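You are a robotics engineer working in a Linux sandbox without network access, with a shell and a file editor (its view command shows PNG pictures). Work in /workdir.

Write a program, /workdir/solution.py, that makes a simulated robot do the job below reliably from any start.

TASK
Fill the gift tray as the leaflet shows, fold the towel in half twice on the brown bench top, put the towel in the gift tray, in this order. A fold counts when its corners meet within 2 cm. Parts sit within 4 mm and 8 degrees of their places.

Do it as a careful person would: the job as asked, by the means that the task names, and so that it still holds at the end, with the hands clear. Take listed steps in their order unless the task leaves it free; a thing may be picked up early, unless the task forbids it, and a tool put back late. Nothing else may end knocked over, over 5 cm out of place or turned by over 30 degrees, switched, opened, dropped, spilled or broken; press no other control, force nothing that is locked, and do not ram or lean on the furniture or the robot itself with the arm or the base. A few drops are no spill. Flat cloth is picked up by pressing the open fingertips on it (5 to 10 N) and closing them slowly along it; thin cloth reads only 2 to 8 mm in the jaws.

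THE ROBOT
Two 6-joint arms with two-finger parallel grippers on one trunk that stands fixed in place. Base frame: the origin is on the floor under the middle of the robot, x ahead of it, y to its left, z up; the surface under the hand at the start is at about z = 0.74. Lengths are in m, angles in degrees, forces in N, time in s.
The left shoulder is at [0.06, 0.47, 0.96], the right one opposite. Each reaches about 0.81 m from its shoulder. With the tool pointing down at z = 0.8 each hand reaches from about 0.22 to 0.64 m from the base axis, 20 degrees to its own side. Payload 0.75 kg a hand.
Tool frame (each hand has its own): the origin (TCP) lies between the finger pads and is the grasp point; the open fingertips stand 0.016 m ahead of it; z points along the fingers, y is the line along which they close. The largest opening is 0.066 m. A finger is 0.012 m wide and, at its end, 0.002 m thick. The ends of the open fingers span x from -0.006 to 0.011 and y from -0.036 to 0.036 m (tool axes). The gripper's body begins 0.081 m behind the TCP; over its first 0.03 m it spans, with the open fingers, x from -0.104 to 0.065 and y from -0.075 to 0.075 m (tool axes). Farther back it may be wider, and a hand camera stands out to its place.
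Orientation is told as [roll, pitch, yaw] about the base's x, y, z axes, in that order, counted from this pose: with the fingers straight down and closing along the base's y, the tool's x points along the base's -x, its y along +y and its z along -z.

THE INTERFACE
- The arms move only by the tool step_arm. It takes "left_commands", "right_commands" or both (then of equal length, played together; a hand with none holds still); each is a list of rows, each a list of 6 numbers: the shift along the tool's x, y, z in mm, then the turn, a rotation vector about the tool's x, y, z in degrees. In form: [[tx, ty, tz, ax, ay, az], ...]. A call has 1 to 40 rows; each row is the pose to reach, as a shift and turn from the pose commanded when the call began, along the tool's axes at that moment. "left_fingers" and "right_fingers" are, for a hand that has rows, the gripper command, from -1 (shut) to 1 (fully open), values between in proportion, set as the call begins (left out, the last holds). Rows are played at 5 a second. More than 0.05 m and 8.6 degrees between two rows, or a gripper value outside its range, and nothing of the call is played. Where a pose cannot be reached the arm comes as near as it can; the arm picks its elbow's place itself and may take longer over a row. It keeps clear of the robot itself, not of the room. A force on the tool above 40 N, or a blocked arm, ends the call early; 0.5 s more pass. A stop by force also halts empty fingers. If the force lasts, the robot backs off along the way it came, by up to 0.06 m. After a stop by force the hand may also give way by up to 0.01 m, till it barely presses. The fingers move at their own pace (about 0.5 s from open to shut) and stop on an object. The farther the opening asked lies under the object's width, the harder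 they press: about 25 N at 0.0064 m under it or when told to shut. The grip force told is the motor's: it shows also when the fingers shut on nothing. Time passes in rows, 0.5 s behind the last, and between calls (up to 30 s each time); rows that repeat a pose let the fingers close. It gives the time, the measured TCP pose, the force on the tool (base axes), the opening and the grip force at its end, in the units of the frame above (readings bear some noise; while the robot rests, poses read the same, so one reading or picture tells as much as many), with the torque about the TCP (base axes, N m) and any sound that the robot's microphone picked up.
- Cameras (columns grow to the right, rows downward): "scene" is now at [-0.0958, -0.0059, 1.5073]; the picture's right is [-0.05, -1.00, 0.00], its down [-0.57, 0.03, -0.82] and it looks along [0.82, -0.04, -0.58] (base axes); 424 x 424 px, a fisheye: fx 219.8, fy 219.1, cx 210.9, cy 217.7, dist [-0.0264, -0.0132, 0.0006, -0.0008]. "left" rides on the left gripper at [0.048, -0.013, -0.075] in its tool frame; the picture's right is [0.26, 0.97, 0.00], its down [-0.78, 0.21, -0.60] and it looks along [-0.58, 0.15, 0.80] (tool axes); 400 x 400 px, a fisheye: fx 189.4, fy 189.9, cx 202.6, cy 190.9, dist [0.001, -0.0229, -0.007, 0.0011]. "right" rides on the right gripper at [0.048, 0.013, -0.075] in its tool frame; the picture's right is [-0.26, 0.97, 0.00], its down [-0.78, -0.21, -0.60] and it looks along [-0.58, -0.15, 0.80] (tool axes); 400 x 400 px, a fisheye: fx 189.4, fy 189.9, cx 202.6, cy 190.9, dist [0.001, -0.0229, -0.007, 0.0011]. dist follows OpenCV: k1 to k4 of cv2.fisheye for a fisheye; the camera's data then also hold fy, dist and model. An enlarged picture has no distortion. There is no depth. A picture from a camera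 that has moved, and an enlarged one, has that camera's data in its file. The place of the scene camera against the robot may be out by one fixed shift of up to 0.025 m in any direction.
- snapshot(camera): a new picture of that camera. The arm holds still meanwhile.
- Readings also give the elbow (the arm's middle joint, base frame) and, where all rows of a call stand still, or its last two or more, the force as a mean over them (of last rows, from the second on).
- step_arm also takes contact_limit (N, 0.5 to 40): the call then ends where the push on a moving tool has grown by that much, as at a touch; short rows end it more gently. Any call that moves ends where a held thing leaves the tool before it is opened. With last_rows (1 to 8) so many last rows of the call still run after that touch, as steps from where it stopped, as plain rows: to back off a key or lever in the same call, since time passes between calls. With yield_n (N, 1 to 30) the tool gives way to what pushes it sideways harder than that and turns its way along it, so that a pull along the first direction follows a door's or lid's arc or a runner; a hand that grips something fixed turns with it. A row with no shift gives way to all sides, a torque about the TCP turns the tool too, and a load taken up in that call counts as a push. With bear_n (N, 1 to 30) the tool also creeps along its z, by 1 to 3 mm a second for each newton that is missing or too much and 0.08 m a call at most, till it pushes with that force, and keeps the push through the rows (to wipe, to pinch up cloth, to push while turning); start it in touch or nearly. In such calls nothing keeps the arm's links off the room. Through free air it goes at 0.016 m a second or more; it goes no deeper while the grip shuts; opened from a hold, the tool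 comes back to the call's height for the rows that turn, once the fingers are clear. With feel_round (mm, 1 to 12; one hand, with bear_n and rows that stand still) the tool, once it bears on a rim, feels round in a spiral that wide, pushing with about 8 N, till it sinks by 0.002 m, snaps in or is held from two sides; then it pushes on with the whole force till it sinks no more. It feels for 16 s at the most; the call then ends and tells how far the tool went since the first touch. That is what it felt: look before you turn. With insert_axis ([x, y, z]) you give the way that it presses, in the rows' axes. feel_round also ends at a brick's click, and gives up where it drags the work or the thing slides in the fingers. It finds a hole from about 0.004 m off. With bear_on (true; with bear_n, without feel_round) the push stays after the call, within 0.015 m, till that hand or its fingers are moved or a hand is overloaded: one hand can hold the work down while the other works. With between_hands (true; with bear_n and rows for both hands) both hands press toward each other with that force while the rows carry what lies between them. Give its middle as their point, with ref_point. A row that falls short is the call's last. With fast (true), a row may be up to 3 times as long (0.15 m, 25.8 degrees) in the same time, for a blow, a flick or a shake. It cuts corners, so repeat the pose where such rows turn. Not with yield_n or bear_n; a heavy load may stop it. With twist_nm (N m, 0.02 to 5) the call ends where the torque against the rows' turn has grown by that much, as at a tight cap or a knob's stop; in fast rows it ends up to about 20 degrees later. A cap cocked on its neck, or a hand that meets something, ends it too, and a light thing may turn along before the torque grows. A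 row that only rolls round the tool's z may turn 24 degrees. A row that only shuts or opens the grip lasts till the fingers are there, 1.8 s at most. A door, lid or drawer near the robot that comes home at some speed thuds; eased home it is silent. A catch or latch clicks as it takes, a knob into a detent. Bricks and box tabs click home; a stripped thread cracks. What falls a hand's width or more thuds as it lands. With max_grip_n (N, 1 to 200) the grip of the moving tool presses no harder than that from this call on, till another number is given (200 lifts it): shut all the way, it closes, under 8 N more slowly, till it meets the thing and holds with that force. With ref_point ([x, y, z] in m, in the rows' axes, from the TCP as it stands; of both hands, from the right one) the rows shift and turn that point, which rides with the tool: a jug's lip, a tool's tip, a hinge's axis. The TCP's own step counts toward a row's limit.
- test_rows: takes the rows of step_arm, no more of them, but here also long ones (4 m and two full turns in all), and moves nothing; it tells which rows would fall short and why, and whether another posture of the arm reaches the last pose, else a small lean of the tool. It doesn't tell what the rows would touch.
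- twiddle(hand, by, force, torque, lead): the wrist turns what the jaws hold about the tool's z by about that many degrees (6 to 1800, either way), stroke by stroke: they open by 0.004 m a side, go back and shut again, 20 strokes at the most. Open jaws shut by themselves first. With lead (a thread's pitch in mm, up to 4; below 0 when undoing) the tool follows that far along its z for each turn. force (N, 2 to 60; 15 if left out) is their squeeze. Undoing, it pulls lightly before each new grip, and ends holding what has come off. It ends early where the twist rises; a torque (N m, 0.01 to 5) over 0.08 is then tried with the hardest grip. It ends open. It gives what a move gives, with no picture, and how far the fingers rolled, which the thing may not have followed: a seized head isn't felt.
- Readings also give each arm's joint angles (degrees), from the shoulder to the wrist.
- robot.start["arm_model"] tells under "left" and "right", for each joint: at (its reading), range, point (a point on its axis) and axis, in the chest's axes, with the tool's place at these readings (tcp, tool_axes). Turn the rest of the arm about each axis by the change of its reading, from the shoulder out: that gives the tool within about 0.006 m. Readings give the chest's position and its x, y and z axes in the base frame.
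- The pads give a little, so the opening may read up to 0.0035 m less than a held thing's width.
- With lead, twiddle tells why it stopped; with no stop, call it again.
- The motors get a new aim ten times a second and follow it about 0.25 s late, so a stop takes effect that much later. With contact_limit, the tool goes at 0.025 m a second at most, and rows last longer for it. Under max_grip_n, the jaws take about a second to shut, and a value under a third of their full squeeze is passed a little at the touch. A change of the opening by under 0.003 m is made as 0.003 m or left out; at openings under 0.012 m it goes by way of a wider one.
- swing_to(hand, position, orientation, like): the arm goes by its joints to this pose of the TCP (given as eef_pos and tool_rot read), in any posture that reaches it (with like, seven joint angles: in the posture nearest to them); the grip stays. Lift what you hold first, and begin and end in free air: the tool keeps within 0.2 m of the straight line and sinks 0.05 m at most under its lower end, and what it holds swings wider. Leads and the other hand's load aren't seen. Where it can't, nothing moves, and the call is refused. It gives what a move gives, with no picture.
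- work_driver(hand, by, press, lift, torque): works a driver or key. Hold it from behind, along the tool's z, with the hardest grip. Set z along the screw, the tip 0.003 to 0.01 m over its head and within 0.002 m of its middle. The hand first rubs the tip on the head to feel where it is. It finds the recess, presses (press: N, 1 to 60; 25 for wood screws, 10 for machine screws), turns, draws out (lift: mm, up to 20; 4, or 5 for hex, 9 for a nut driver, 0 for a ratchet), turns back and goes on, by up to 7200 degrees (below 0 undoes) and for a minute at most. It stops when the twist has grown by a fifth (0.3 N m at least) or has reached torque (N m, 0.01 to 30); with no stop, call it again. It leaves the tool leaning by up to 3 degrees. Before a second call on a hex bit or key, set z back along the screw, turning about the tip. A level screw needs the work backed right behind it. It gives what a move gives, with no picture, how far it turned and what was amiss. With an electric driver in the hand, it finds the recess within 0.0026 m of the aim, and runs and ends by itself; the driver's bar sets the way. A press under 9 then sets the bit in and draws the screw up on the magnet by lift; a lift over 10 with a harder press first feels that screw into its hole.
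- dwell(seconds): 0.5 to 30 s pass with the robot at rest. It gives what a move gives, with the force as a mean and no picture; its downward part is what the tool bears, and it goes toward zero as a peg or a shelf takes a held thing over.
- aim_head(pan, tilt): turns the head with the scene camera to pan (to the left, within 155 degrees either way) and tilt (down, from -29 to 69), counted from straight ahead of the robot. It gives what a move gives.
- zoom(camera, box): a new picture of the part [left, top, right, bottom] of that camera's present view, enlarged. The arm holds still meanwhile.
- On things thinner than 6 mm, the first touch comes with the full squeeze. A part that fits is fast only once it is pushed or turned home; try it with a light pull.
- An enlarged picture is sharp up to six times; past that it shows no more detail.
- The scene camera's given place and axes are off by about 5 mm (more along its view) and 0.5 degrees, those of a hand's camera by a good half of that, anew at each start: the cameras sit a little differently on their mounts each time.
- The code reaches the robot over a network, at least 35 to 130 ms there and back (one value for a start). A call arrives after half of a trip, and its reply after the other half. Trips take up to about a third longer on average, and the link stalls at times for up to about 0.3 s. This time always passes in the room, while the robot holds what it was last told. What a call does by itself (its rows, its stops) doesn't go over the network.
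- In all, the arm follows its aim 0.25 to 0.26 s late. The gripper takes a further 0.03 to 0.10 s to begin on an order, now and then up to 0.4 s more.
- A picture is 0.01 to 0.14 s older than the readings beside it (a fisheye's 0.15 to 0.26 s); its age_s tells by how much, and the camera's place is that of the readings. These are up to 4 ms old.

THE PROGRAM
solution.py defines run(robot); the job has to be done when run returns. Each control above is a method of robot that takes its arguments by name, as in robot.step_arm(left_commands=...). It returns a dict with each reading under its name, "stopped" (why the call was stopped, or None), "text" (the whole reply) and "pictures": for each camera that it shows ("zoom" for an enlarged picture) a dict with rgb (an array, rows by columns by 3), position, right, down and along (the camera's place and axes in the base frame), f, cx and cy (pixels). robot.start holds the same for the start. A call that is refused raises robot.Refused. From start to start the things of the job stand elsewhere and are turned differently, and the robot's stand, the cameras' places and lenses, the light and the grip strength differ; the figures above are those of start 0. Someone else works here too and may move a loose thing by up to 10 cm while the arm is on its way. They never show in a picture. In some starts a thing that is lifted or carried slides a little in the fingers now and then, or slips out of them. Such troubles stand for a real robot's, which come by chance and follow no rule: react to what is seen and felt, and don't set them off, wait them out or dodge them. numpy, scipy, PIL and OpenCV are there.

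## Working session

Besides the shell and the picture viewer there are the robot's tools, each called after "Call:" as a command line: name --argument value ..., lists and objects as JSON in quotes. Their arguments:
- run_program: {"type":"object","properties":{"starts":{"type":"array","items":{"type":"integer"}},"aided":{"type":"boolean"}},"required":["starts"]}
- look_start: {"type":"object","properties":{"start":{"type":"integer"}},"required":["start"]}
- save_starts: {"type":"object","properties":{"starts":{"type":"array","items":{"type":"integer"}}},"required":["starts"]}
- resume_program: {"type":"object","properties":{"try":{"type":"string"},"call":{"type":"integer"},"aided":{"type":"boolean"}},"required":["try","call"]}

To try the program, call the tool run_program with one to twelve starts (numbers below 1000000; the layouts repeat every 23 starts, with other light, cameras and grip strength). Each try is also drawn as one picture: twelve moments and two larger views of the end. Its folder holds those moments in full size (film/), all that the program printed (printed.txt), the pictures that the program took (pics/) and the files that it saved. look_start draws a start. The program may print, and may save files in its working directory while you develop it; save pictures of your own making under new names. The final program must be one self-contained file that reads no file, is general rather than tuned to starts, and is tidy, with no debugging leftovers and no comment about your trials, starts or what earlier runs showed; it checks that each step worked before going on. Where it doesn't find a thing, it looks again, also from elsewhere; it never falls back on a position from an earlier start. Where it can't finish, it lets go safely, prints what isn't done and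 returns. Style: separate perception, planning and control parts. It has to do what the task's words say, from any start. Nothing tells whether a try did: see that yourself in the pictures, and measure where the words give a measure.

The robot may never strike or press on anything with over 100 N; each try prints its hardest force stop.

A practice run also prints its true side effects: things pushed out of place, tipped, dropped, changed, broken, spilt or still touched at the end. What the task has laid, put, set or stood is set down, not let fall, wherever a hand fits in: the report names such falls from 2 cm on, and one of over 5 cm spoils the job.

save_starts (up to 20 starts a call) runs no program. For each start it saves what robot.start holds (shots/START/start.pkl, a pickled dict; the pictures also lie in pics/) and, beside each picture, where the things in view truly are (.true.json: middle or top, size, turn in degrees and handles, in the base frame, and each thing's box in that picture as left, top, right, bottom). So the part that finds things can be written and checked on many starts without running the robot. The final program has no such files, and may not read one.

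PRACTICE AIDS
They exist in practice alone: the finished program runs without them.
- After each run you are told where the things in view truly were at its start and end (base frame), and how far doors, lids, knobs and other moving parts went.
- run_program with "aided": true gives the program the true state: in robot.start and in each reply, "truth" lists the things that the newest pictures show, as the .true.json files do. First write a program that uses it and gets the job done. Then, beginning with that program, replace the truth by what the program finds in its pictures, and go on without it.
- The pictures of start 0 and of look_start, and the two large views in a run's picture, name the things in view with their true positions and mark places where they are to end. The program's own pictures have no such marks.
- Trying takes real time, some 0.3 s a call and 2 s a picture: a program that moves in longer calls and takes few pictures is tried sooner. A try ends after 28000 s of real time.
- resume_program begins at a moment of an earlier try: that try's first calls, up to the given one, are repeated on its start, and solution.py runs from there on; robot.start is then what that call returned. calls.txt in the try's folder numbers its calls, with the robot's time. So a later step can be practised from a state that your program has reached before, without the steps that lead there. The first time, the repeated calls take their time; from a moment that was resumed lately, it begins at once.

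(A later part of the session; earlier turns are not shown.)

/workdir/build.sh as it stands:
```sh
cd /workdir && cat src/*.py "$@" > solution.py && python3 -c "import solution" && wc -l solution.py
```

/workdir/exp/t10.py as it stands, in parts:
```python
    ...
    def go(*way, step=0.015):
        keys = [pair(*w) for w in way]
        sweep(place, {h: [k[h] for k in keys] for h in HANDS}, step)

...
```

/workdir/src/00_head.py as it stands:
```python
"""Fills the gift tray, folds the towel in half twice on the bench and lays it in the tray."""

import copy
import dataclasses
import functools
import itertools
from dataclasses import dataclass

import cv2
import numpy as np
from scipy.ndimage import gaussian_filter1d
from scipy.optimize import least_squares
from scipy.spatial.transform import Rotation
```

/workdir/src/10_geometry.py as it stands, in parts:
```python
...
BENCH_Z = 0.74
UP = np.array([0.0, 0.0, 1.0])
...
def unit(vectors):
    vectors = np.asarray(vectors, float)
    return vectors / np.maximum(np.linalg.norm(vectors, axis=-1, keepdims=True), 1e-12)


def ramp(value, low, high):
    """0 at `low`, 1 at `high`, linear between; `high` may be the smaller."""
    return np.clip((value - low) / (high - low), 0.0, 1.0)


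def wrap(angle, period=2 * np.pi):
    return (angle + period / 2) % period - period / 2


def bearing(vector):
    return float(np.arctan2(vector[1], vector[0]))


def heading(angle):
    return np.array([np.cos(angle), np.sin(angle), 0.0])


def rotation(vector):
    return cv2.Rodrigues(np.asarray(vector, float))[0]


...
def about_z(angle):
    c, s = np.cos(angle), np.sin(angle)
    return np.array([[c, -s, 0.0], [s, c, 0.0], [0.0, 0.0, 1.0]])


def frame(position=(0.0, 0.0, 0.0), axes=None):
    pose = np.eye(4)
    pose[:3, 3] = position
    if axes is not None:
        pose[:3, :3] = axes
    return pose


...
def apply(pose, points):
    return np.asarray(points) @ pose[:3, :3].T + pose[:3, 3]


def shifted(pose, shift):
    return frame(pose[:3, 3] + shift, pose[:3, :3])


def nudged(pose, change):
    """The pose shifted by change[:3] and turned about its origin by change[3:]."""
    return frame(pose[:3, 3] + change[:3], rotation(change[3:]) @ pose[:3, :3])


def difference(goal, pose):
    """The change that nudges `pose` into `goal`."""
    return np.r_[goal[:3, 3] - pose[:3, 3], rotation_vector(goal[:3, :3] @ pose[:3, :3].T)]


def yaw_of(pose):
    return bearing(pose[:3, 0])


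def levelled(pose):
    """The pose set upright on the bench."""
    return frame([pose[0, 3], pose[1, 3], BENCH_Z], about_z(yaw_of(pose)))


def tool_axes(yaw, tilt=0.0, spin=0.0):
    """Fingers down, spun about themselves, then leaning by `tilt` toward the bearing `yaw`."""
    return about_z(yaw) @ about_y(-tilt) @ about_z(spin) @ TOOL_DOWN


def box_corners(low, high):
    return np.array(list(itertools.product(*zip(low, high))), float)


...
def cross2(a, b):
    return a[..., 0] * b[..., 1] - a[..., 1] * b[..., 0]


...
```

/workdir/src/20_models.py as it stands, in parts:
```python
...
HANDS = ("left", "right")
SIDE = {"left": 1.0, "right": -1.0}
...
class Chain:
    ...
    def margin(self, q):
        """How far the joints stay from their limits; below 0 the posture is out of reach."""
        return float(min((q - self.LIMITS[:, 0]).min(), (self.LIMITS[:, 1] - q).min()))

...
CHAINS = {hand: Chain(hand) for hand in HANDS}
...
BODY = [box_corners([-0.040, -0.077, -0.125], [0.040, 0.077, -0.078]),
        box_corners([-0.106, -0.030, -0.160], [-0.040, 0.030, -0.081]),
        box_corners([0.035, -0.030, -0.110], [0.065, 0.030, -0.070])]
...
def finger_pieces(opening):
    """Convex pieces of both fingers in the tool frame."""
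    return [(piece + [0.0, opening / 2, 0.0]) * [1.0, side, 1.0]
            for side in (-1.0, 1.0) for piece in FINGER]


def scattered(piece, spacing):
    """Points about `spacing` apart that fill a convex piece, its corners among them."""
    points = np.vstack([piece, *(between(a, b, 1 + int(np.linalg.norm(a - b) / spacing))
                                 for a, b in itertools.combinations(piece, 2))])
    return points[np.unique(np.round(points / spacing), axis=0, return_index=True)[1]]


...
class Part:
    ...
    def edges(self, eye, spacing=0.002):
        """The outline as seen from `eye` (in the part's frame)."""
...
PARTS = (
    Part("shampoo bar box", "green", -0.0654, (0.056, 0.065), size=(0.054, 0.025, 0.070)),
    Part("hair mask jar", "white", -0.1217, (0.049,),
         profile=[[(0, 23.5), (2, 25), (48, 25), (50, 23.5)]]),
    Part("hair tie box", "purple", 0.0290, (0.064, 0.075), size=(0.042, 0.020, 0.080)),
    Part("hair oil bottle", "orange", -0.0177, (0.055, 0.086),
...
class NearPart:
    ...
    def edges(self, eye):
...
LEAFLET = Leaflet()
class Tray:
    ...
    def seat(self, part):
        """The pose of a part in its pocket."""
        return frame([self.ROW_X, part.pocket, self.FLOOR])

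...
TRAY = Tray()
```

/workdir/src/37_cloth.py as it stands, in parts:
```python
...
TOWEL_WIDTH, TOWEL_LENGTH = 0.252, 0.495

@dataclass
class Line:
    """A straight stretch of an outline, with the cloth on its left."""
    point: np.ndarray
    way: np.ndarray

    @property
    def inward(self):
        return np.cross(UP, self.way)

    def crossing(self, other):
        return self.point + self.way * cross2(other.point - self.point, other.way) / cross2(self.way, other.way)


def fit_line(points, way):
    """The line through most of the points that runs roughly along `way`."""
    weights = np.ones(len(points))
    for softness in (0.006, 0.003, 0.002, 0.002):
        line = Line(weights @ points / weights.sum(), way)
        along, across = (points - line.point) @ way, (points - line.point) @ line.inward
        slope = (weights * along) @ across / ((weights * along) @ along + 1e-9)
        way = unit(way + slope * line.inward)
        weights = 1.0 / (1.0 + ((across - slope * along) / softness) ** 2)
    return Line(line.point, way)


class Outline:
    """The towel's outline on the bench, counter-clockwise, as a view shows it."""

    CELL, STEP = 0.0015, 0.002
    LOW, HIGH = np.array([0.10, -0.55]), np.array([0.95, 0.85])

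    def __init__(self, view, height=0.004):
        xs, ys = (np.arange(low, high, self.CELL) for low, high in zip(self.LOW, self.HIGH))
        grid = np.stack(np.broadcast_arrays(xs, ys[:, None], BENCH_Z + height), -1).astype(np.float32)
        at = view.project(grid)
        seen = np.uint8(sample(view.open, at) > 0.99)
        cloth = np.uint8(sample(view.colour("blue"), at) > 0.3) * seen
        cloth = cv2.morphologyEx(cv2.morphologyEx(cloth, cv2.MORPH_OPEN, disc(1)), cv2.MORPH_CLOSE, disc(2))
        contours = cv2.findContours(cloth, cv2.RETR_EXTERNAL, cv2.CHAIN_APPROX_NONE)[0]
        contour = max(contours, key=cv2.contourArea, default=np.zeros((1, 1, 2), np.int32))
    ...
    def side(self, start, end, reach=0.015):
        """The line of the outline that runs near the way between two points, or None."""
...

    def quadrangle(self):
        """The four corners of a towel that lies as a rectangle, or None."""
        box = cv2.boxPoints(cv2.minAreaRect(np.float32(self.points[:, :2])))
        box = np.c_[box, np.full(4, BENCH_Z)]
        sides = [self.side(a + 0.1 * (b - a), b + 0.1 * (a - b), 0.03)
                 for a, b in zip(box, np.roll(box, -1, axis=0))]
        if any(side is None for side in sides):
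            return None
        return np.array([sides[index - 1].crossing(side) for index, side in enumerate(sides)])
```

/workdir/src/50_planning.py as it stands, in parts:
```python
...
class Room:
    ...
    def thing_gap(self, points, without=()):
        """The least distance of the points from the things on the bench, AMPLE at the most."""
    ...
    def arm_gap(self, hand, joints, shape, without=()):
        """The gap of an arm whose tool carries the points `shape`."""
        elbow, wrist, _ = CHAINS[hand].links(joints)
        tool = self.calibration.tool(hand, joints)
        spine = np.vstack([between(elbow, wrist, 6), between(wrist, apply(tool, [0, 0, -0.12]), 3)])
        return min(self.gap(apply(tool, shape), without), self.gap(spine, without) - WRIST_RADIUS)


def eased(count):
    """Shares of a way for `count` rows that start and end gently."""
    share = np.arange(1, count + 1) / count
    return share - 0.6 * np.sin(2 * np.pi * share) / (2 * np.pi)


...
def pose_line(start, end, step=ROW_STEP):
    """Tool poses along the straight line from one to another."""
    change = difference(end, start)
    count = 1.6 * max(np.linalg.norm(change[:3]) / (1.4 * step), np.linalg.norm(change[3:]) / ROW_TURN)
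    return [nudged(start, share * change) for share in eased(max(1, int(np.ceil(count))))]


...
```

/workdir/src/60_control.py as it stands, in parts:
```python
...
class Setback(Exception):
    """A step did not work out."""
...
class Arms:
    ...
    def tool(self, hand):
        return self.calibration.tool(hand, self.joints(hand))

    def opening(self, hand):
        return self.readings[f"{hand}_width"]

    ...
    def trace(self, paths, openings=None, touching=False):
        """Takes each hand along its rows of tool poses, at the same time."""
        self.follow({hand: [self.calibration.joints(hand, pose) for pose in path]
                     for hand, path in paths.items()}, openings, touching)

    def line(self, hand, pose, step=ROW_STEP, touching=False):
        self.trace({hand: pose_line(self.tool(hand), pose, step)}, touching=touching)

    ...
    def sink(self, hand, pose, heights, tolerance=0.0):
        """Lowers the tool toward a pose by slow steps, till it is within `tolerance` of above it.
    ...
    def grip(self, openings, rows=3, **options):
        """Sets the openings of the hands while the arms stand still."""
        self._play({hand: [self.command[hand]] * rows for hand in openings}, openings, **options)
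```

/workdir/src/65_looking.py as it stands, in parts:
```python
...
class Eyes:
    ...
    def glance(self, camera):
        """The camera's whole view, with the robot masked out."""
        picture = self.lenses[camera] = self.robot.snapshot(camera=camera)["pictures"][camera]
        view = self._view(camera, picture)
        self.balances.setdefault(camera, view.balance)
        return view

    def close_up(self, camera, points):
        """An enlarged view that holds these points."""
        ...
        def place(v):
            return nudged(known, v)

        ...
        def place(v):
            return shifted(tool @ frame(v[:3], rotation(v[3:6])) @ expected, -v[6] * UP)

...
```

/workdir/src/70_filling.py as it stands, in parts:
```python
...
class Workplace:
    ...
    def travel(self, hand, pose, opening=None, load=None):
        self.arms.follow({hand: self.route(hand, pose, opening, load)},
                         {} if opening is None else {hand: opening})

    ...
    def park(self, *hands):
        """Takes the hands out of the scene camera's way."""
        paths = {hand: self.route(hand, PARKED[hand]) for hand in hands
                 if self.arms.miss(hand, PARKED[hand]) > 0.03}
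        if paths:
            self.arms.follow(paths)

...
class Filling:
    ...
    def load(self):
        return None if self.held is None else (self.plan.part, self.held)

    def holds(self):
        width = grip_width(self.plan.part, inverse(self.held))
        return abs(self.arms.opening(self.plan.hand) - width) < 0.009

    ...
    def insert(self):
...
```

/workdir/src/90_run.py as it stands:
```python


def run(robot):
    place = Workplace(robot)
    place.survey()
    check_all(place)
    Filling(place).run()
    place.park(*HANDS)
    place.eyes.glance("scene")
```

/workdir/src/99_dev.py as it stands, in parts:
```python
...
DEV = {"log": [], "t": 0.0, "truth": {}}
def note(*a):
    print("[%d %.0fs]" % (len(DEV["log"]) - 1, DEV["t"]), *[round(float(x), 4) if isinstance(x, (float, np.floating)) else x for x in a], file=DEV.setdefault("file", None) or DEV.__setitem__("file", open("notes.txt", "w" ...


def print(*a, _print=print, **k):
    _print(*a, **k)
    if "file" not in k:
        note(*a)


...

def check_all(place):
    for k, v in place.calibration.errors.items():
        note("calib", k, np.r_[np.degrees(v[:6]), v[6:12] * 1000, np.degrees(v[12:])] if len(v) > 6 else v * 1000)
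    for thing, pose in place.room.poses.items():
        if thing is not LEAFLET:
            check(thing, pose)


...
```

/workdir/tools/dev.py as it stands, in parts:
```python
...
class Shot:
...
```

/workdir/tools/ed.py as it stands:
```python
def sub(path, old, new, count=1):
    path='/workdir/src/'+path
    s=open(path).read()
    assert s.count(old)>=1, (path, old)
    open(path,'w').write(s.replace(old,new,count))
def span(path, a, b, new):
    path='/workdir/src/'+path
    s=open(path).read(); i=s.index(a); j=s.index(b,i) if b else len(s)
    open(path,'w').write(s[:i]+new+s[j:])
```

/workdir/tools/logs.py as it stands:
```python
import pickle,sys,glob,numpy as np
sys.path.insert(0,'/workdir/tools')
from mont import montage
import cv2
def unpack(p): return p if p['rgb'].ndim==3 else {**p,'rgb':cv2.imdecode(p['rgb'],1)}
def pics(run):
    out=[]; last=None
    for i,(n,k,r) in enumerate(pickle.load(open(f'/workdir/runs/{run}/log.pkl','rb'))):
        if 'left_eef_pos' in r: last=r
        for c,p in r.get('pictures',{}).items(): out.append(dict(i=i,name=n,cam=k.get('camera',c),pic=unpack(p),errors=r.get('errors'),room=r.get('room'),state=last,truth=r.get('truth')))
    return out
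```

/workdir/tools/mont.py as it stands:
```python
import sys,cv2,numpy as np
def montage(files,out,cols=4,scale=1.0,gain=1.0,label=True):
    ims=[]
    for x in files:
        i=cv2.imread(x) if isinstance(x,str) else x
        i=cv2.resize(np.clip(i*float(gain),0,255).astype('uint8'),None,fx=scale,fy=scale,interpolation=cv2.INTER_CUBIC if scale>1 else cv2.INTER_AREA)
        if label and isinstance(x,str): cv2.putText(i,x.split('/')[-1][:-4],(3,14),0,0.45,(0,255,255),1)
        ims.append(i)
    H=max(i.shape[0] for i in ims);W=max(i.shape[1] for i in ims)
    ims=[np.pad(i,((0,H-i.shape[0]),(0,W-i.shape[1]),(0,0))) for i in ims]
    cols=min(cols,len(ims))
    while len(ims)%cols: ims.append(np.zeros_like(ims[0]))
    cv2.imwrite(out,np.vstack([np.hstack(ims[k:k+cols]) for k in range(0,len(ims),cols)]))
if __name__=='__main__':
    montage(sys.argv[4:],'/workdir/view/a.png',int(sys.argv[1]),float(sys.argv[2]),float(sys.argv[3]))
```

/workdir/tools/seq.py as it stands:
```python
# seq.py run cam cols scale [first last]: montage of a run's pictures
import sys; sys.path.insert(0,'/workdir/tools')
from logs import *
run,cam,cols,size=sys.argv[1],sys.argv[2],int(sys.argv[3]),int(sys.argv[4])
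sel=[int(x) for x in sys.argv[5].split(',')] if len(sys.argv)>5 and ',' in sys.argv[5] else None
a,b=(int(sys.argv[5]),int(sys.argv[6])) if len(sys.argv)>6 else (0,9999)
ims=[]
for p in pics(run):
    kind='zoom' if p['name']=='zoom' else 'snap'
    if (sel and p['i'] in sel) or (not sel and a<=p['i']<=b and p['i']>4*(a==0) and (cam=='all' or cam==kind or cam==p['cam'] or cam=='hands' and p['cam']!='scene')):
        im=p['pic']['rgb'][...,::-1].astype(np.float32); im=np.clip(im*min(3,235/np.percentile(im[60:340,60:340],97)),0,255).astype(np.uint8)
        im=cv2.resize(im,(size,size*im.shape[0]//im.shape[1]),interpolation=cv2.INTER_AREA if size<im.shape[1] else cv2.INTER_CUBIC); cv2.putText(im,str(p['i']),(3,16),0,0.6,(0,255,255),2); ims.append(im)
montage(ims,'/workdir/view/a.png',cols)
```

View /workdir/view/a.png

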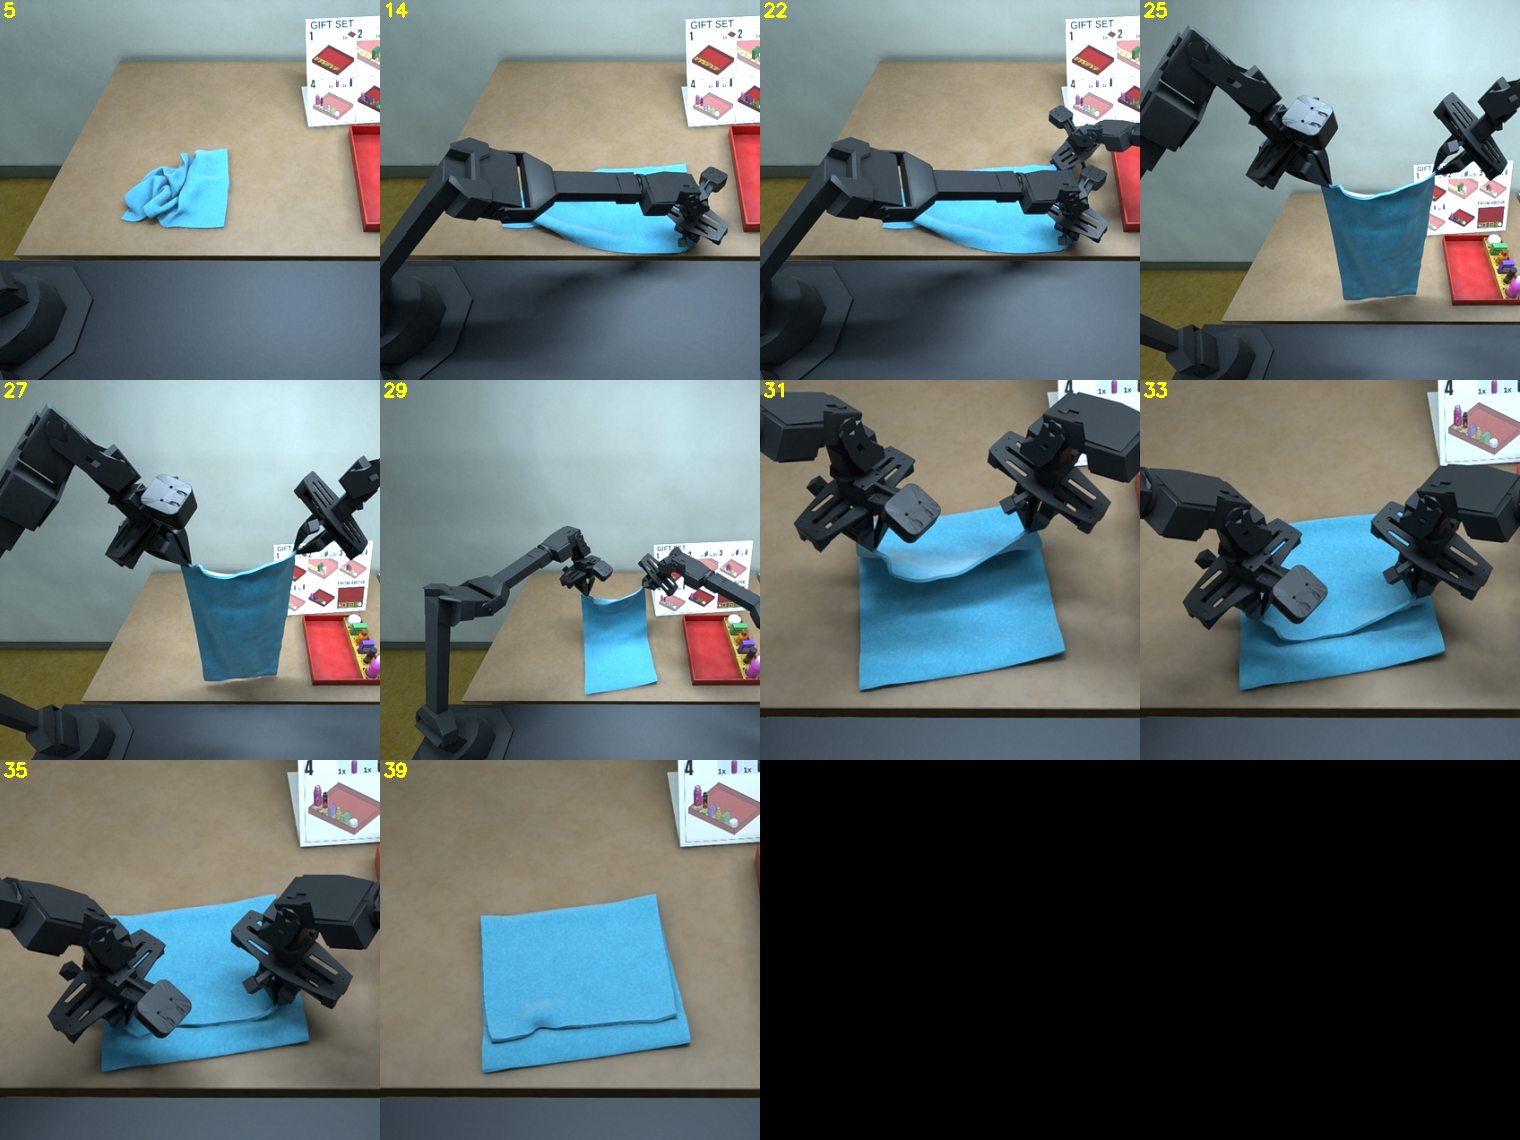

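```bash
cd /workdir && python3 - <<'E'
import sys; sys.path.insert(0,'tools')
from ed import *
sub('37_cloth.py','''class Outline:''','''@dataclass
class Corner:
    """A corner of an outline, with the bearings along which the outline comes and goes."""
    point: np.ndarray
    coming: float
    going: float
    index: int

    @property
    def inward(self):
        return self.going + np.pi / 2 - wrap(self.going - self.coming) / 2

    @property
    def skew(self):
        return abs(wrap(self.going - self.coming - np.pi / 2))


@dataclass
class Hem:
    """A short edge of the towel from corner to corner, with the cloth on its left."""
    start: np.ndarray
    end: np.ndarray

    @property
    def middle(self):
        return (self.start + self.end) / 2

    @property
    def length(self):
        return float(np.linalg.norm(self.end - self.start))

    @property
    def facing(self):
        """The bearing from the edge into the cloth."""
        return wrap(bearing(self.end - self.start) + np.pi / 2)

    @property
    def site(self):
        return frame(self.middle, about_z(self.facing))


class Outline:''')
span('37_cloth.py','    def quadrangle(self):',None,'''    def corners(self, leg=0.03):
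        """The corners that are about square."""
        count, span = len(self.points), int(leg / self.STEP)
        coming = self.points - np.roll(self.points, span, axis=0)
        going = np.roll(coming, -span, axis=0)
        turns = np.arctan2(cross2(coming, going), np.sum(coming * going, axis=1))
        peaks = (turns > 0.8) & (turns == maximum_filter1d(turns, 2 * span + 1, mode="wrap"))
        corners = []
        for index in np.flatnonzero(peaks):
            legs = [(index + sign * np.arange(3, span + 4)) % count for sign in (-1, 1)]
            if all(self.sure[each[:span * 2 // 3]].all() for each in legs):
                first, second = (fit_line(self.points[each[self.sure[each]]], unit(way[index]))
                                 for each, way in zip(legs, (coming, going)))
                corners.append(Corner(first.crossing(second), bearing(first.way),
                                      bearing(second.way), index))
        return [corner for corner in corners if corner.skew < 0.6
                and np.linalg.norm(corner.point - self.points[corner.index]) < 0.015]

    def hems(self):
        """The stretches between two corners that may be a short edge, the likeliest first."""
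        found = []
        for first, second in itertools.permutations(self.corners(), 2):
            hem = Hem(first.point, second.point)
            stretch = np.roll(self.points, -first.index, axis=0)[
                :(second.index - first.index) % len(self.points)]
            bulge = np.abs((stretch - hem.start) @ heading(hem.facing)).max()
            if 0.19 < hem.length < 0.28 and bulge < 0.022:
                found.append((abs(hem.length - TOWEL_WIDTH) + bulge
                              + 0.03 * (first.skew + second.skew), hem))
        return [hem for _, hem in sorted(found, key=lambda each: each[0])]

    def quadrangle(self):
        """The corners of a towel that lies as a rectangle, the near edge's first; or None."""
        box = cv2.boxPoints(cv2.minAreaRect(np.float32(self.points[:, :2])))
        box = np.c_[box, np.full(4, BENCH_Z)]
        box = np.roll(box, -np.argmin(box[:, 0] + np.roll(box[:, 0], -1)), axis=0)
        sides = [self.side(a + 0.1 * (b - a), b + 0.1 * (a - b), 0.03)
                 for a, b in zip(box, np.roll(box, -1, axis=0))]
        if any(side is None for side in sides):
            return None
        return np.array([sides[index - 1].crossing(side) for index, side in enumerate(sides)])
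''')
sub('00_head.py','import gaussian_filter1d','import gaussian_filter1d, maximum_filter1d')
E
cat > src/55_cloth_plans.py <<'E'


# ======================================================================================
# Planning: holding, carrying and laying cloth
# ======================================================================================

FINGERTIPS = np.array([[0.010, 0.0, 0.016], [-0.004, 0.0, 0.018]])
HAND_BODY = np.vstack([scattered(piece, 0.022) for piece in BODY + finger_pieces(0.04)[1::2]])
HEM_SPREAD = 0.110
NIP_DEPTH, NIP_OPENING, NIP_ROLL = 0.034, 0.046, np.radians(4.0)
NEAR_INSET, FAR_INSET, SQUARE_DEPTH = 0.02, 0.04, 0.246


@dataclass
class Hold:
    """Where the fingertips are, and the bearing of the ridge of cloth between them.

    To pinch, the jaws have to close along a `level` line; else the tool may lean any way.
    """
    point: np.ndarray
    ridge: float
    level: bool = False

    def at_height(self, height):
        return Hold(np.r_[self.point[:2], BENCH_Z + height], self.ridge)


def tips_of(tool):
    """The point under the middle of the fingertips, level with their lowest end."""
    tips = apply(tool, FINGERTIPS)
    return np.r_[tips[:, :2].mean(0), tips[:, 2].min()]


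def on_tips(point, axes):
    return frame(point - tips_of(frame(axes=axes)), axes)


def plan_hold(room, hand, hold):
    """The least strained tool pose for a hold, and its cost, which is inf if there is none."""
    radial = bearing(hold.point - CHAINS[hand].shoulder)
    height = hold.point[2] - BENCH_Z
    best = None, np.inf
    for swerve in [hold.ridge - radial] if hold.level else np.radians([0, 30, -30, 60, -60]):
        extra = 0.0 if hold.level else 0.1 * swerve ** 2
        if best[1] < extra + 0.25 and not hold.level:
            break
        options = []
        for lean in np.radians(np.arange(-45, 47 + 35 * ramp(height, 0.04, 0.11), 3.0)):
            pose = on_tips(hold.point, tool_axes(radial + swerve, lean, hold.ridge - radial - swerve))
            joints = room.calibration.joints(hand, pose)
            reach = CHAINS[hand].margin(joints)
            if reach > 0.03:
                options.append((extra + 0.2 * lean ** 2 + 4 * max(0.0, 0.35 - reach) ** 2
                                + 100 * max(0.0, 0.1 - reach), pose, joints))
        for cost, pose, joints in sorted(options, key=lambda option: option[0]):
            if cost < best[1]:
                gap = room.arm_gap(hand, joints, HAND_BODY)
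                cost += 60 * max(0.0, 0.02 - gap) if gap > 0.005 else np.inf
                best = min(best, (pose, cost), key=lambda option: option[1])
    return best


def holds_cost(room, holds):
    return sum(plan_hold(room, hand, hold)[1] for hand, hold in holds.items())


def plan_sweep(room, tools, keys, step):
    """For each hand, rows of tool poses from where it is through its holds, or None.

    Each key gives a hold for every hand; the hands pass their holds at the same moments.
    """
    ways = {hand: [tools[hand], *(plan_hold(room, hand, key[hand])[0] for key in keys)]
            for hand in keys[0]}
    if any(pose is None for way in ways.values() for pose in way):
        return None
    legs = {hand: np.array([difference(b, a) for a, b in itertools.pairwise(way)])
            for hand, way in ways.items()}
    marks = np.r_[0.0, np.cumsum(np.max([
        np.linalg.norm(leg[:, :3], axis=1) + 0.15 * np.linalg.norm(leg[:, 3:], axis=1) + 1e-6
        for leg in legs.values()], axis=0))]
    stations = np.interp(eased(int(marks[-1] / step) + 2) * marks[-1], marks, np.arange(len(marks)))
    indices = np.minimum(stations.astype(int), len(keys) - 1)
    return {hand: [nudged(way[index], (station - index) * legs[hand][index])
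                   for index, station in zip(indices, stations)] for hand, way in ways.items()}


def nip_hold(point, inward):
    """The pinch that folds up a corner: one finger comes down on it, the other just outside."""
    return Hold(point + (NIP_DEPTH - NIP_OPENING / 2) * heading(inward), inward - np.pi / 2, True)


def hem_holds(site, ahead, height):
    """Both hands at the corners of a short edge, `ahead` of a site along its x."""
    return {hand: Hold(apply(site, [ahead, SIDE[hand] * HEM_SPREAD, height]),
                       yaw_of(site) - np.pi / 2 - SIDE[hand] * np.pi / 4) for hand in HANDS}


def crease_holds(site, half, ahead, height):
    """Both hands on a crease that runs along a site's y, `ahead` of it along its x."""
    return {hand: Hold(apply(site, [ahead, SIDE[hand] * half, height]), yaw_of(site) + np.pi / 2)
            for hand in HANDS}


def middle_pinches(near, far):
    """The pinches that raise a square's middle line, from the middles of two of its edges."""
    way = unit(far - near)
    return {"right": Hold(near + NEAR_INSET * way, bearing(way), True),
            "left": Hold(far - FAR_INSET * way, bearing(way), True)}


# Ways of the hands as (ahead, height): laying half of the hanging towel down, bringing the
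# other half back over it, and laying down the square that hangs from its middle line.
HANGING = (-0.03, 0.515)
LAYING = ((0.0, 0.49), (0.06, 0.455), (0.16, 0.345), (0.26, 0.229))
RETURNING = ((0.113, 0.10), (0.053, 0.04), (0.022, 0.009))
DOUBLING = ((0.0, 0.135), (0.01, 0.10), (0.04, 0.085), (0.07, 0.05), (0.10, 0.022), (0.12, 0.012))


def crowding(room, site, depth, half):
    """The cost of laying cloth so near to things."""
    grid = np.array(list(itertools.product(np.linspace(0, depth, 9), np.linspace(-half, half, 9), [0.01])))
    return 60 * max(0.0, 0.03 - room.thing_gap(apply(site, grid)))


def square_cost(room, site):
    """The cost of finishing both folds once the towel's short edge lies at this site."""
    near, far = apply(site, [[-0.01, 0.0, 0.0], [SQUARE_DEPTH - 0.01, 0.0, 0.0]])
    return (holds_cost(room, middle_pinches(near, far)) + crowding(room, site, 0.26, TOWEL_WIDTH / 2)
            + holds_cost(room, hem_holds(site, *RETURNING[-1])))


def plan_first_site(room, bench_edge):
    """Where the towel's short edge is best laid, given that it may land a little off; or None."""
    best, least = None, np.inf
    for turn, y, x in itertools.product(np.radians([15, 24, 6]), (0.06, 0.08, 0.04, 0.02, 0.10),
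                                        (0.0, 0.025)):
        x += max(0.285, bench_edge + 0.03 + np.sin(turn) * TOWEL_WIDTH / 2)
        site = frame([x, y, BENCH_Z], about_z(turn))
        cost = holds_cost(room, hem_holds(site, *LAYING[-1]))
        for error in (0.015, -0.015):
            if cost < least:
                cost += square_cost(room, nudged(site, [0.0, error, 0.0, 0.0, 0.0, -4 * error])) / 2
        if cost < least:
            best, least = site, cost
    return best


def plan_drag(room, hem, anchor):
    """The hold to which the left hand drags a hem's start, so that the right reaches its end.

    The flat end of the towel swings round so that its long edge points away from the `anchor`.
    """
    best, least = None, np.inf
    for x, y in itertools.product((0.235, 0.265, 0.295), np.arange(-0.08, 0.11, 0.03)):
        point = np.array([x, y, BENCH_Z])
        way = bearing(point - anchor) + np.pi / 2
        drag = Hold(point + 0.02 * UP, way - np.pi / 4)
        cost = plan_hold(room, "left", drag)[1] + 0.3 * np.linalg.norm(point - hem.start) + sum(
            plan_hold(room, "right", nip_hold(point + 0.235 * heading(way + error),
                                              way + error + 0.7 * np.pi))[1] for error in (-0.1, 0.1))
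        if cost < least:
            best, least = drag, cost
    return best


def plan_second_site(room, bench_edge, half):
    """Where the open edges of the twice folded towel are best laid, or None."""
    best, least = None, np.inf
    for turn, y in itertools.product(np.radians([0, -15, -30]), (0.06, 0.03, 0.09, 0.0)):
        site = frame([max(0.29, bench_edge + 0.035 - np.sin(turn) * 0.125), y, BENCH_Z], about_z(turn))
        cost = (holds_cost(room, crease_holds(site, half, *DOUBLING[-1]))
                + crowding(room, site, 0.14, SQUARE_DEPTH / 2) + 0.5 * turn ** 2
                + plan_hold(room, "right", Hold(apply(site, [0.06, 0.0, 0.0]), turn + np.pi / 2, True))[1])
        if cost < least:
            best, least = site, cost
    return best
E
cat > /tmp/a.py <<'E'
exec(open('/workdir/tools/dev.py').read())
L=pickle.load(open('/workdir/tools/layouts.pkl','rb'))
S=Shot(0)
for k,l in L.items():
    room=S.place.room; room.poses={TRAY:l['tray'],**{p:l['tray']@TRAY.seat(p) for p in PARTS}}
    if l['leaflet'] is not None: room.poses[LEAFLET]=l['leaflet']
    t=time.process_time(); s=plan_first_site(room,l['edge']); t1=time.process_time()
    c=l['towel']*[1,1,0]+BENCH_Z*UP; hem=Hem(c[3],c[2]); d=plan_drag(room,hem,c[0]); t2=time.process_time()
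    s2=plan_second_site(room,l['edge'],0.092); t3=time.process_time()
    f=lambda s: None if s is None else (np.round(s[:2,3]*1000).tolist(),round(np.degrees(yaw_of(s))))
    print(k,l['edge'],f(s),None if s is None else round(square_cost(room,s),2),'nip',round(plan_hold(room,'left',nip_hold(c[3],hem.facing-np.pi/4))[1],2),d and (d.point[:2]*1000,round(np.degrees(d.ridge))),f(s2),np.diff([t,t1,t2,t3]))
E
python3 /tmp/a.py
```

```text
0 0.235 ([285.0, 40.0], 6) 0.13 nip 0.0 (array([235., -20.]), -53) ([290.0, 0.0], 0) [0.5 0.1 0.1]
1 0.28500000000000003 ([328.0, 40.0], 6) 0.28 nip 0.0 (array([235.,  40.]), -65) ([320.0, 30.0], 0) [0.5 0.3 0.3]
2 0.235 ([285.0, 40.0], 6) 0.13 nip 0.0 (array([235., -20.]), -56) ([290.0, 0.0], 0) [0.5 0.1 0.1]
3 0.28500000000000003 ([328.0, 40.0], 6) 0.29 nip 0.0 (array([235.,  40.]), -61) ([320.0, 30.0], 0) [0.6 0.2 0.2]
4 0.235 ([285.0, 40.0], 6) 0.13 nip 0.0 (array([235., -20.]), -55) ([290.0, 0.0], 0) [0.5 0.2 0.1]
5 0.235 ([285.0, 40.0], 6) 0.13 nip 0.0 (array([235., -20.]), -60) ([290.0, 0.0], 0) [0.5 0.1 0.1]
6 0.235 ([285.0, 40.0], 6) 0.13 nip 0.0 (array([235., -20.]), -49) ([290.0, 0.0], 0) [0.4 0.1 0.1]
7 0.235 ([285.0, 40.0], 6) 0.13 nip 0.0 (array([235., -20.]), -55) ([290.0, 0.0], 0) [0.5 0.1 0.1]
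8 0.235 ([285.0, 40.0], 6) 0.13 nip 0.01 (array([235., -20.]), -71) ([290.0, 0.0], 0) [0.4 0.1 0.1]
9 0.235 ([285.0, 40.0], 6) 0.13 nip 0.0 (array([235., -50.]), -47) ([290.0, 0.0], 0) [0.5 0.1 0.1]
10 0.235 ([285.0, 40.0], 6) 0.13 nip 0.0 (array([235., -20.]), -51) ([290.0, 0.0], 0) [0.5 0.1 0.1]
11 0.235 ([298.0, 40.0], 15) 0.1 nip 0.0 (array([235.,  10.]), -54) ([290.0, 30.0], 0) [0.5 0.2 0.1]
12 0.18500000000000005 ([285.0, 40.0], 24) 0.04 nip 0.05 (array([235.,  10.]), -48) ([290.0, 60.0], 0) [0.6 0.2 0.3]
13 0.28500000000000003 ([328.0, 60.0], 6) 0.3 nip 0.0 (array([235.,  10.]), -73) ([320.0, 90.0], 0) [0.5 0.3 0.1]
14 0.235 ([285.0, 40.0], 6) 0.13 nip 0.0 (array([235., -20.]), -56) ([290.0, 0.0], 0) [0.5 0.1 0.1]
15 0.18500000000000005 ([285.0, 20.0], 24) 0.04 nip 0.0 (array([235., -20.]), -53) ([290.0, 0.0], 0) [0.4 0.2 0.1]
16 0.235 ([285.0, 40.0], 6) 0.13 nip 0.0 (array([235., -20.]), -62) ([290.0, 0.0], 0) [0.5 0.2 0.1]
17 0.235 ([285.0, 40.0], 6) 0.13 nip 0.0 (array([235., -20.]), -55) ([290.0, 0.0], 0) [0.5 0.1 0.1]
18 0.235 ([285.0, 40.0], 6) 0.13 nip 0.0 (array([235., -20.]), -48) ([290.0, 0.0], 0) [0.5 0.1 0.1]
19 0.28500000000000003 ([328.0, 40.0], 6) 0.28 nip 0.0 (array([235.,  40.]), -70) ([320.0, 30.0], 0) [0.6 0.3 0.1]
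20 0.28500000000000003 ([328.0, 40.0], 6) 0.28 nip 0.0 (array([235., -20.]), -66) ([320.0, 30.0], 0) [0.5 0.2 0.1]
21 0.235 ([316.0, 80.0], 24) 0.15 nip 0.0 (array([235., -80.]), -56) ([290.0, 90.0], 0) [0.5 0.2 0.1]
22 0.235 ([285.0, 40.0], 6) 0.13 nip 0.0 (array([235., -50.]), -47) ([290.0, 0.0], 0) [0.5 0.1 0.1]
```

```bash
cd /workdir && cat > src/62_cloth_hands.py <<'E'


class ClothHands:
    """Pinches cloth up, carries it and lets it go."""

    def __init__(self, place):
        self.place, self.room, self.arms = place, place.room, place.arms

    def tips(self, hand):
        return tips_of(self.arms.tool(hand))

    def holds(self, hand):
        return 0.0012 < self.arms.opening(hand) < 0.03

    def pose(self, hand, hold):
        pose = plan_hold(self.room, hand, hold)[0]
        if pose is None:
            raise Setback(f"the {hand} hand does not reach the towel")
        return pose

    def hover(self, hand, hold, opening, height):
        self.place.travel(hand, shifted(self.pose(hand, hold), height * UP), opening)

    def pinch(self, hand, hold, opening, thickness=0.0, roll=0.0, tolerance=0.006):
        """Presses the open fingertips on the cloth and shuts them along it.

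        With a `roll`, the finger on the left of the ridge is the lower one.
        """
        axes = rotation(-roll * heading(hold.ridge)) @ self.pose(hand, hold)[:3, :3]
        pose = on_tips(hold.point + opening / 2 * np.sin(roll) * UP, axes)
        pressing = {"bear_n": 6.5, "insert_axis": (axes.T @ -UP).tolist()}
        across = heading(hold.ridge + np.pi / 2)
        aim = shifted(pose, 0.002 * unit((CHAINS[hand].shoulder - hold.point) * [1.0, 1.0, 0.0]))
        self.arms.sink(hand, aim, (0.045 + thickness,))
        for _ in range(3):
            self.arms.sink(hand, aim, (0.022 + thickness, 0.008 + thickness))
            self.arms.grip({hand: opening}, 5, **pressing)
            drift = (self.arms.tool(hand) - pose)[:3, 3] @ across
            note("  pressed", hand, 1000 * drift, 1000 * (self.tips(hand) - hold.point))
            if abs(drift) < tolerance:
                break
            self.arms.line(hand, shifted(self.arms.tool(hand), 0.03 * UP), 0.015)
            aim = shifted(aim, -0.8 * drift * across)
        self.arms.grip({hand: 0.0}, 7, max_grip_n=40, **pressing)
        note("  pinched", hand, self.arms.opening(hand), "tilt", np.degrees(np.arccos(-axes[2, 2])), "reach", np.degrees(self.room.reach(hand, pose)))
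        self.arms.line(hand, shifted(self.arms.tool(hand), 0.012 * UP), 0.008)
        if not self.holds(hand):
            raise Setback(f"the {hand} hand did not get hold of the towel")

    def carry(self, keys, step=0.015):
        """Takes the hands through their holds."""
        paths = plan_sweep(self.room, {hand: self.arms.tool(hand) for hand in keys[0]}, keys, step)
        if paths is None:
            raise Setback("the hands cannot carry the towel that way")
        self.arms.trace(paths)
        note("  at", [(round(np.degrees(min(self.room.reach(h, p) for p in paths[h]))), self.arms.opening(h), (1000 * (self.tips(h) - [0, 0, BENCH_Z])).round().astype(int).tolist()) for h in paths])
        if not all(map(self.holds, paths)):
            raise Setback("the towel slipped from the fingers")

    def shift(self, shifts, step):
        self.arms.trace({hand: pose_line(self.arms.tool(hand), shifted(self.arms.tool(hand), shift), step)
                         for hand, shift in shifts.items()})

    def let_go(self, hands, opening, strokes=None):
        """Opens the hands, strokes the cloth flat with them if asked to, and lifts them."""
        self.arms.grip(dict.fromkeys(hands, opening), 4)
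        if strokes:
            self.shift(strokes, 0.008)
        self.shift(dict.fromkeys(hands, 0.07 * UP), 0.015)
E
cat > src/75_folding.py <<'E'


# ======================================================================================
# The job: folding the towel and laying it in the tray
# ======================================================================================

class Folding:
    """Folds the towel in half twice."""

    def __init__(self, place):
        self.place, self.room, self.arms, self.eyes = place, place.room, place.arms, place.eyes
        self.hands = ClothHands(place)

    def outline(self, around=None, height=0.004):
        """The towel's outline in a close view of these points, or of wherever it is."""
        if around is None:
            around = Outline(self.eyes.glance("scene")).points
        bounds = box_corners(np.min(around, axis=0) - [0.05, 0.05, 0], np.max(around, axis=0) + [0.05, 0.05, 0.02])
        outline = Outline(self.eyes.close_up("scene", bounds), height)
        check_towel()
        return outline

    def hem_at(self, site, height=0.004):
        """The short edge that lies about at a site, or None."""
        around = apply(site, box_corners([-0.04, -0.17, 0.0], [0.15, 0.17, 0.0]))
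        hems = [hem for hem in self.outline(around, height).hems()
                if np.linalg.norm(hem.middle - site[:3, 3]) < 0.12
                and abs(wrap(hem.facing - yaw_of(site))) < 0.6]
        note("hem", [(h.start[:2] * 1000, h.end[:2] * 1000, round(h.length, 3), round(np.degrees(h.facing))) for h in hems])
        return hems[0] if hems else None

    def nip(self, hand, point, inward):
        """Takes hold of the corner at this point."""
        self.hands.hover(hand, nip_hold(point, inward), NIP_OPENING, 0.07)
        corners = Outline(self.eyes.glance(hand)).corners()
        note("nip", hand, point * 1000, np.degrees(inward), [(c.point[:2] * 1000, round(np.degrees(c.inward))) for c in corners])
        check_towel()
        corner = min(corners, key=lambda each: np.linalg.norm(each.point - point), default=None)
        if corner is None or np.linalg.norm(corner.point - point) > 0.025:
            raise Setback("the towel's corner is not where it was")
        self.hands.pinch(hand, nip_hold(corner.point, inward), NIP_OPENING, roll=NIP_ROLL)

    def take_hem(self, outline):
        """Takes a short edge by both its corners."""
        hems = outline.hems()
        note("hems", [(h.start[:2] * 1000, h.end[:2] * 1000, round(h.length, 3), round(np.degrees(h.facing))) for h in hems])
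        if not hems:
            raise Setback("no short edge of the towel lies open")
        hem = hems[0]
        self.nip("left", hem.start, hem.facing - np.pi / 4)
        drag = plan_drag(self.room, hem, hem.start + 0.25 * heading(hem.facing))
        self.hands.carry([{"left": drag}], 0.012)
        tips = self.hands.tips("left")
        expected = drag.point + 0.235 * heading(drag.ridge + np.pi / 4)
        corners = self.outline([tips - 0.02 * UP, expected + [0.05, 0.1, -0.02], expected - [0, 0.1, 0.02]]).corners()
        note("corners", expected * 1000, [(c.point[:2] * 1000, round(np.degrees(c.coming)), round(np.degrees(c.going))) for c in corners])
        corners = [corner for corner in corners if 0.18 < np.linalg.norm(corner.point - tips) < 0.27
                   and abs(wrap(corner.coming - bearing(corner.point - tips))) < 0.7]
        if not corners:
            raise Setback("the other end of the towel's short edge is not to be seen")
        corner = min(corners, key=lambda each: np.linalg.norm(each.point - expected))
        self.nip("right", corner.point, corner.inward)

    def hang(self, site):
        """Lifts the towel by its short edge till it hangs free over the site."""
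        left, right = map(self.hands.tips, HANDS)
        start = Hem(left, right).site
        start[2, 3] = BENCH_Z
        change = difference(site, start)
        keys = [hem_holds(nudged(start, share * change + [0, aside, 0, 0, 0, 0]), 0.0, height)
                for share, aside, height in ((0.0, 0.03, 0.12), (0.25, 0.05, 0.25), (0.6, 0.04, 0.38))]
        self.hands.carry([*keys, hem_holds(site, *HANGING)], 0.018)

    def lay_half(self, site):
        """Lays the lower half of the hanging towel on the bench. Returns the site of its edge."""
        aim = site
        hem = self.hem_at(site, 0.03)
        if hem is not None:
            aside = (site[:3, 3] - hem.middle) @ site[:3, 1]
            aim = shifted(site, aside * site[:3, 1])
        self.hands.carry([hem_holds(nudged(aim, share * difference(site, aim)), *key)
                          for share, key in zip((0, 0, 0, 0.5, 1), (HANGING, *LAYING))])
        hem = self.hem_at(site)
        if hem is None:
            raise Setback("the towel's lower edge does not lie straight")
        note("site", site[:2, 3] * 1000, np.degrees(yaw_of(site)), "cost", square_cost(self.room, hem.site))
        return hem.site

    def fold_once(self, outline):
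        site = plan_first_site(self.room, self.eyes.bench_edge)
        self.take_hem(outline)
        self.hang(site)
        site = self.lay_half(site)
        self.hands.carry([hem_holds(site, *RETURNING[0])])
        hem = self.hem_at(site)
        site = site if hem is None else hem.site
        self.hands.carry([hem_holds(site, *key) for key in RETURNING[1:]], 0.012)
        self.hands.let_go(HANDS, 0.014, {hand: 0.03 * unit(site[:3, :2] @ [-1.0, SIDE[hand]])
                                         for hand in HANDS})
        self.place.park(*HANDS)

    def pinch_middle(self, hand, square):
        """Pinches up the square's middle line at the edge from square[0] to square[1]."""
        inset, inward = (NEAR_INSET if hand == "right" else FAR_INSET), unit(square[2:].mean(0) - square[:2].mean(0))
        ridge = bearing(-SIDE[hand] * inward)
        point = square[:2].mean(0) + inset * inward
        self.hands.hover(hand, Hold(point, ridge, True), 0.06, 0.11)
        outline = Outline(self.eyes.glance(hand), 0.014)
        sides = [outline.side(square[0] + 0.12 * inward, square[0], 0.045),
                 outline.side(square[1], square[1] + 0.12 * inward, 0.045)]
        edge = outline.side(square[0], square[1], 0.04)
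        if edge is None or any(side is None for side in sides):
            raise Setback("the towel is not where it was")
        level = Line(edge.point + (inset - (hand == "left") * 0.008) * edge.inward, np.cross(inward, UP))
        ends = [level.crossing(side) for side in sides]
        note("middle", hand, point * 1000, np.mean(ends, axis=0) * 1000, np.linalg.norm(ends[0] - ends[1]))
        check_towel()
        self.hands.pinch(hand, Hold(np.mean(ends, axis=0), ridge, True), 0.06, 0.006, tolerance=0.003)

    def fold_again(self, square):
        self.pinch_middle("right", square)
        self.pinch_middle("left", np.roll(square, 2, axis=0))
        left, right = map(self.hands.tips, HANDS)
        start = levelled(frame((left + right) / 2, about_z(bearing(left - right) - np.pi / 2)))
        half = np.linalg.norm(left - right) / 2 - 0.001
        site = plan_second_site(self.room, self.eyes.bench_edge, half)
        self.hands.carry([crease_holds(start, half, 0.0, 0.06)] + [
            crease_holds(nudged(start, share * difference(site, start)), half, *DOUBLING[0])
            for share in (0.0, 0.33, 0.67, 1.0)], 0.012)
        self.outline(apply(site, box_corners([0, -0.13, 0], [0.1, 0.13, 0.1])))
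        self.hands.carry([crease_holds(site, half, *key) for key in DOUBLING[1:]], 0.012)
        self.hands.let_go(HANDS, 0.04)
        self.place.park(*HANDS)

    def run(self):
        self.place.park(*HANDS)
        self.fold_once(self.outline())
        square = self.outline(height=0.008).quadrangle()
        note("SQUARE", square[:, :2].ravel() * 1000, np.linalg.norm(square - np.roll(square, -1, axis=0), axis=1) * 1000)
        check_folds()
        self.fold_again(square)
        packet = self.outline(height=0.015).quadrangle()
        note("PACKET", packet[:, :2].ravel() * 1000, np.linalg.norm(packet - np.roll(packet, -1, axis=0), axis=1) * 1000)
        check_folds()
E
python3 - <<'E'
import sys; sys.path.insert(0,'/workdir/tools')
from ed import *
sub('99_dev.py','def check_all(place):','''def check_towel():
    t = DEV["truth"].get("towel")
    if t:
        note("   towel", (np.array(t["own_corners"]) * 1000 - [0, 0, 740]).round().astype(int).tolist())


def check_folds():
    t = DEV["truth"].get("towel")
    if t:
        c = np.array(t["own_corners"])[:, :2] * 1000
        note("   GAPS 14 23 | 12 34 13 24", [round(np.linalg.norm(c[a] - c[b])) for a, b in ((0, 3), (1, 2), (0, 1), (2, 3), (0, 2), (1, 3))], "open", t.get("lies_open"), "top", t.get("top_z"))


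def check_all(place):''')
sub('90_run.py','''    place.park(*HANDS)
    place.eyes.glance("scene")''','''    Folding(place).run()''')
E
cat > exp/u1.py <<'E'


def experiment(place):
    Folding(place).run()
E
sh build.sh exp/u1.py
```

```text
2553 solution.py
```

Call:
resume_program --try "010_start7" --call 213 --aided true

```text
start 7: the program ran to its end; ended at 416 s after 16 calls; force stops 0; side effects: hair towel is still touched; picture: runs/028_start7/film.png
truly, at the start (base frame, m): gift tray middle [0.491, -0.361, 0.76], turned 92.0 degrees; hair mask jar middle [0.285, -0.173, 0.765], turned 172.0 degrees; shampoo bar box middle [0.525, -0.011, 0.775], turned -5.0 degrees; hair oil bottle middle [0.431, 0.008, 0.785], turned -104.0 degrees; hair tie box middle [0.51, -0.147, 0.78], turned -41.0 degrees; hair mist bottle middle [0.614, -0.089, 0.789], turned -109.0 degrees; conditioner bottle middle [0.623, -0.163, 0.799], turned 27.0 degrees; towel middle [0.433, 0.261, 0.757], its own corners [[0.295, 0.322, 0.743], [0.431, 0.282, 0.743], [0.604, 0.21, 0.743], [0.375, 0.106, 0.743]], 36% lying open; brown bench top top [0.605, 0.02, 0.74], turned -90.0 degrees; gift tray top [0.49, -0.328, 0.744], turned 92.0 degrees
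truly, at the end (base frame, m): gift tray middle [0.493, -0.361, 0.76], turned 92.0 degrees; hair mask jar middle [0.619, -0.444, 0.769], turned -157.0 degrees; shampoo bar box middle [0.561, -0.446, 0.779], turned 92.0 degrees; hair oil bottle middle [0.515, -0.448, 0.789], turned -148.0 degrees; hair tie box middle [0.467, -0.45, 0.784], turned -88.0 degrees; hair mist bottle middle [0.422, -0.452, 0.793], turned 178.0 degrees; conditioner bottle middle [0.37, -0.453, 0.803], turned -60.0 degrees; towel middle [0.375, 0.165, 0.751], its own corners [[0.284, 0.329, 0.743], [0.423, 0.272, 0.744], [0.474, -0.062, 0.743], [0.24, -0.024, 0.761]], 67% lying open; brown bench top top [0.605, 0.02, 0.74], turned -90.0 degrees; gift tray top [0.492, -0.328, 0.744], turned 92.0 degrees; sun fluid box middle [0.535, -0.82, 0.789], turned -75.0 degrees; wide lock lid middle [0.45, -0.895, 0.757], turned -99.0 degrees
~~~~~^^
  File "solution.py", line 2401, in run
    self.fold_once(self.outline())
    ~~~~~~~~~~~~~~^^^^^^^^^^^^^^^^
  File "solution.py", line 2355, in fold_once
    self.take_hem(outline)
    ~~~~~~~~~~~~~^^^^^^^^^
  File "solution.py", line 2324, in take_hem
    raise Setback("the other end of the towel's short edge is not to be seen")
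<run_path>.Setback: the other end of the towel's short edge is not to be seen
```

```bash
cd /workdir && r=$(ls runs | tail -1); grep -v sink runs/$r/notes.txt | sed 's/array//g' | cut -c1-260; python3 tools/seq.py $r all 5 300
```

```text
[6 389s]    towel [[295, 322, 3], [431, 282, 3], [604, 210, 3], [375, 106, 3]]
[6 389s] hems [(([372.4, 105.2]), ([602.3, 208.8]), 0.252, 114)]
[8 398s] nip left [372.4 105.2 740. ] 69.2649 [(([370.9, 106.7]), 63)]
[8 398s]    towel [[295, 322, 3], [431, 282, 3], [604, 210, 3], [375, 106, 3]]
[12 406s]   pressed left 1.3952 [-2.5  2.4  0.9]
[13 409s]   pinched left 0.0035 tilt 4.0 reach 27.4101
[15 416s]   at [(21, 0.0035, [234, -20, 20])]
[16 416s]    towel [[284, 329, 3], [423, 272, 4], [474, -62, 3], [240, -24, 21]]
[16 416s] corners [468.9 -43.  760. ] []
[16 416s] ~~~~~^^
  File "solution.py", line 2401, in run
    self.fold_once(self.outline())
    ~~~~~~~~~~~~~~^^^^^^^^^^^^^^^^
  File "solution.py", line 2355, in fold_once
    self.take_hem(outline)
    ~~~~~~~~~~~~~^^^^^^^^^
  File "solution.py", line 2324, in take_hem
    raise Setback("the other end of the towel's short edge is not to be seen")
<run_path>.Setback: the other end of the towel's short edge is not to be seen

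[16 416s] real 38.3025 cpu 1.5703
```

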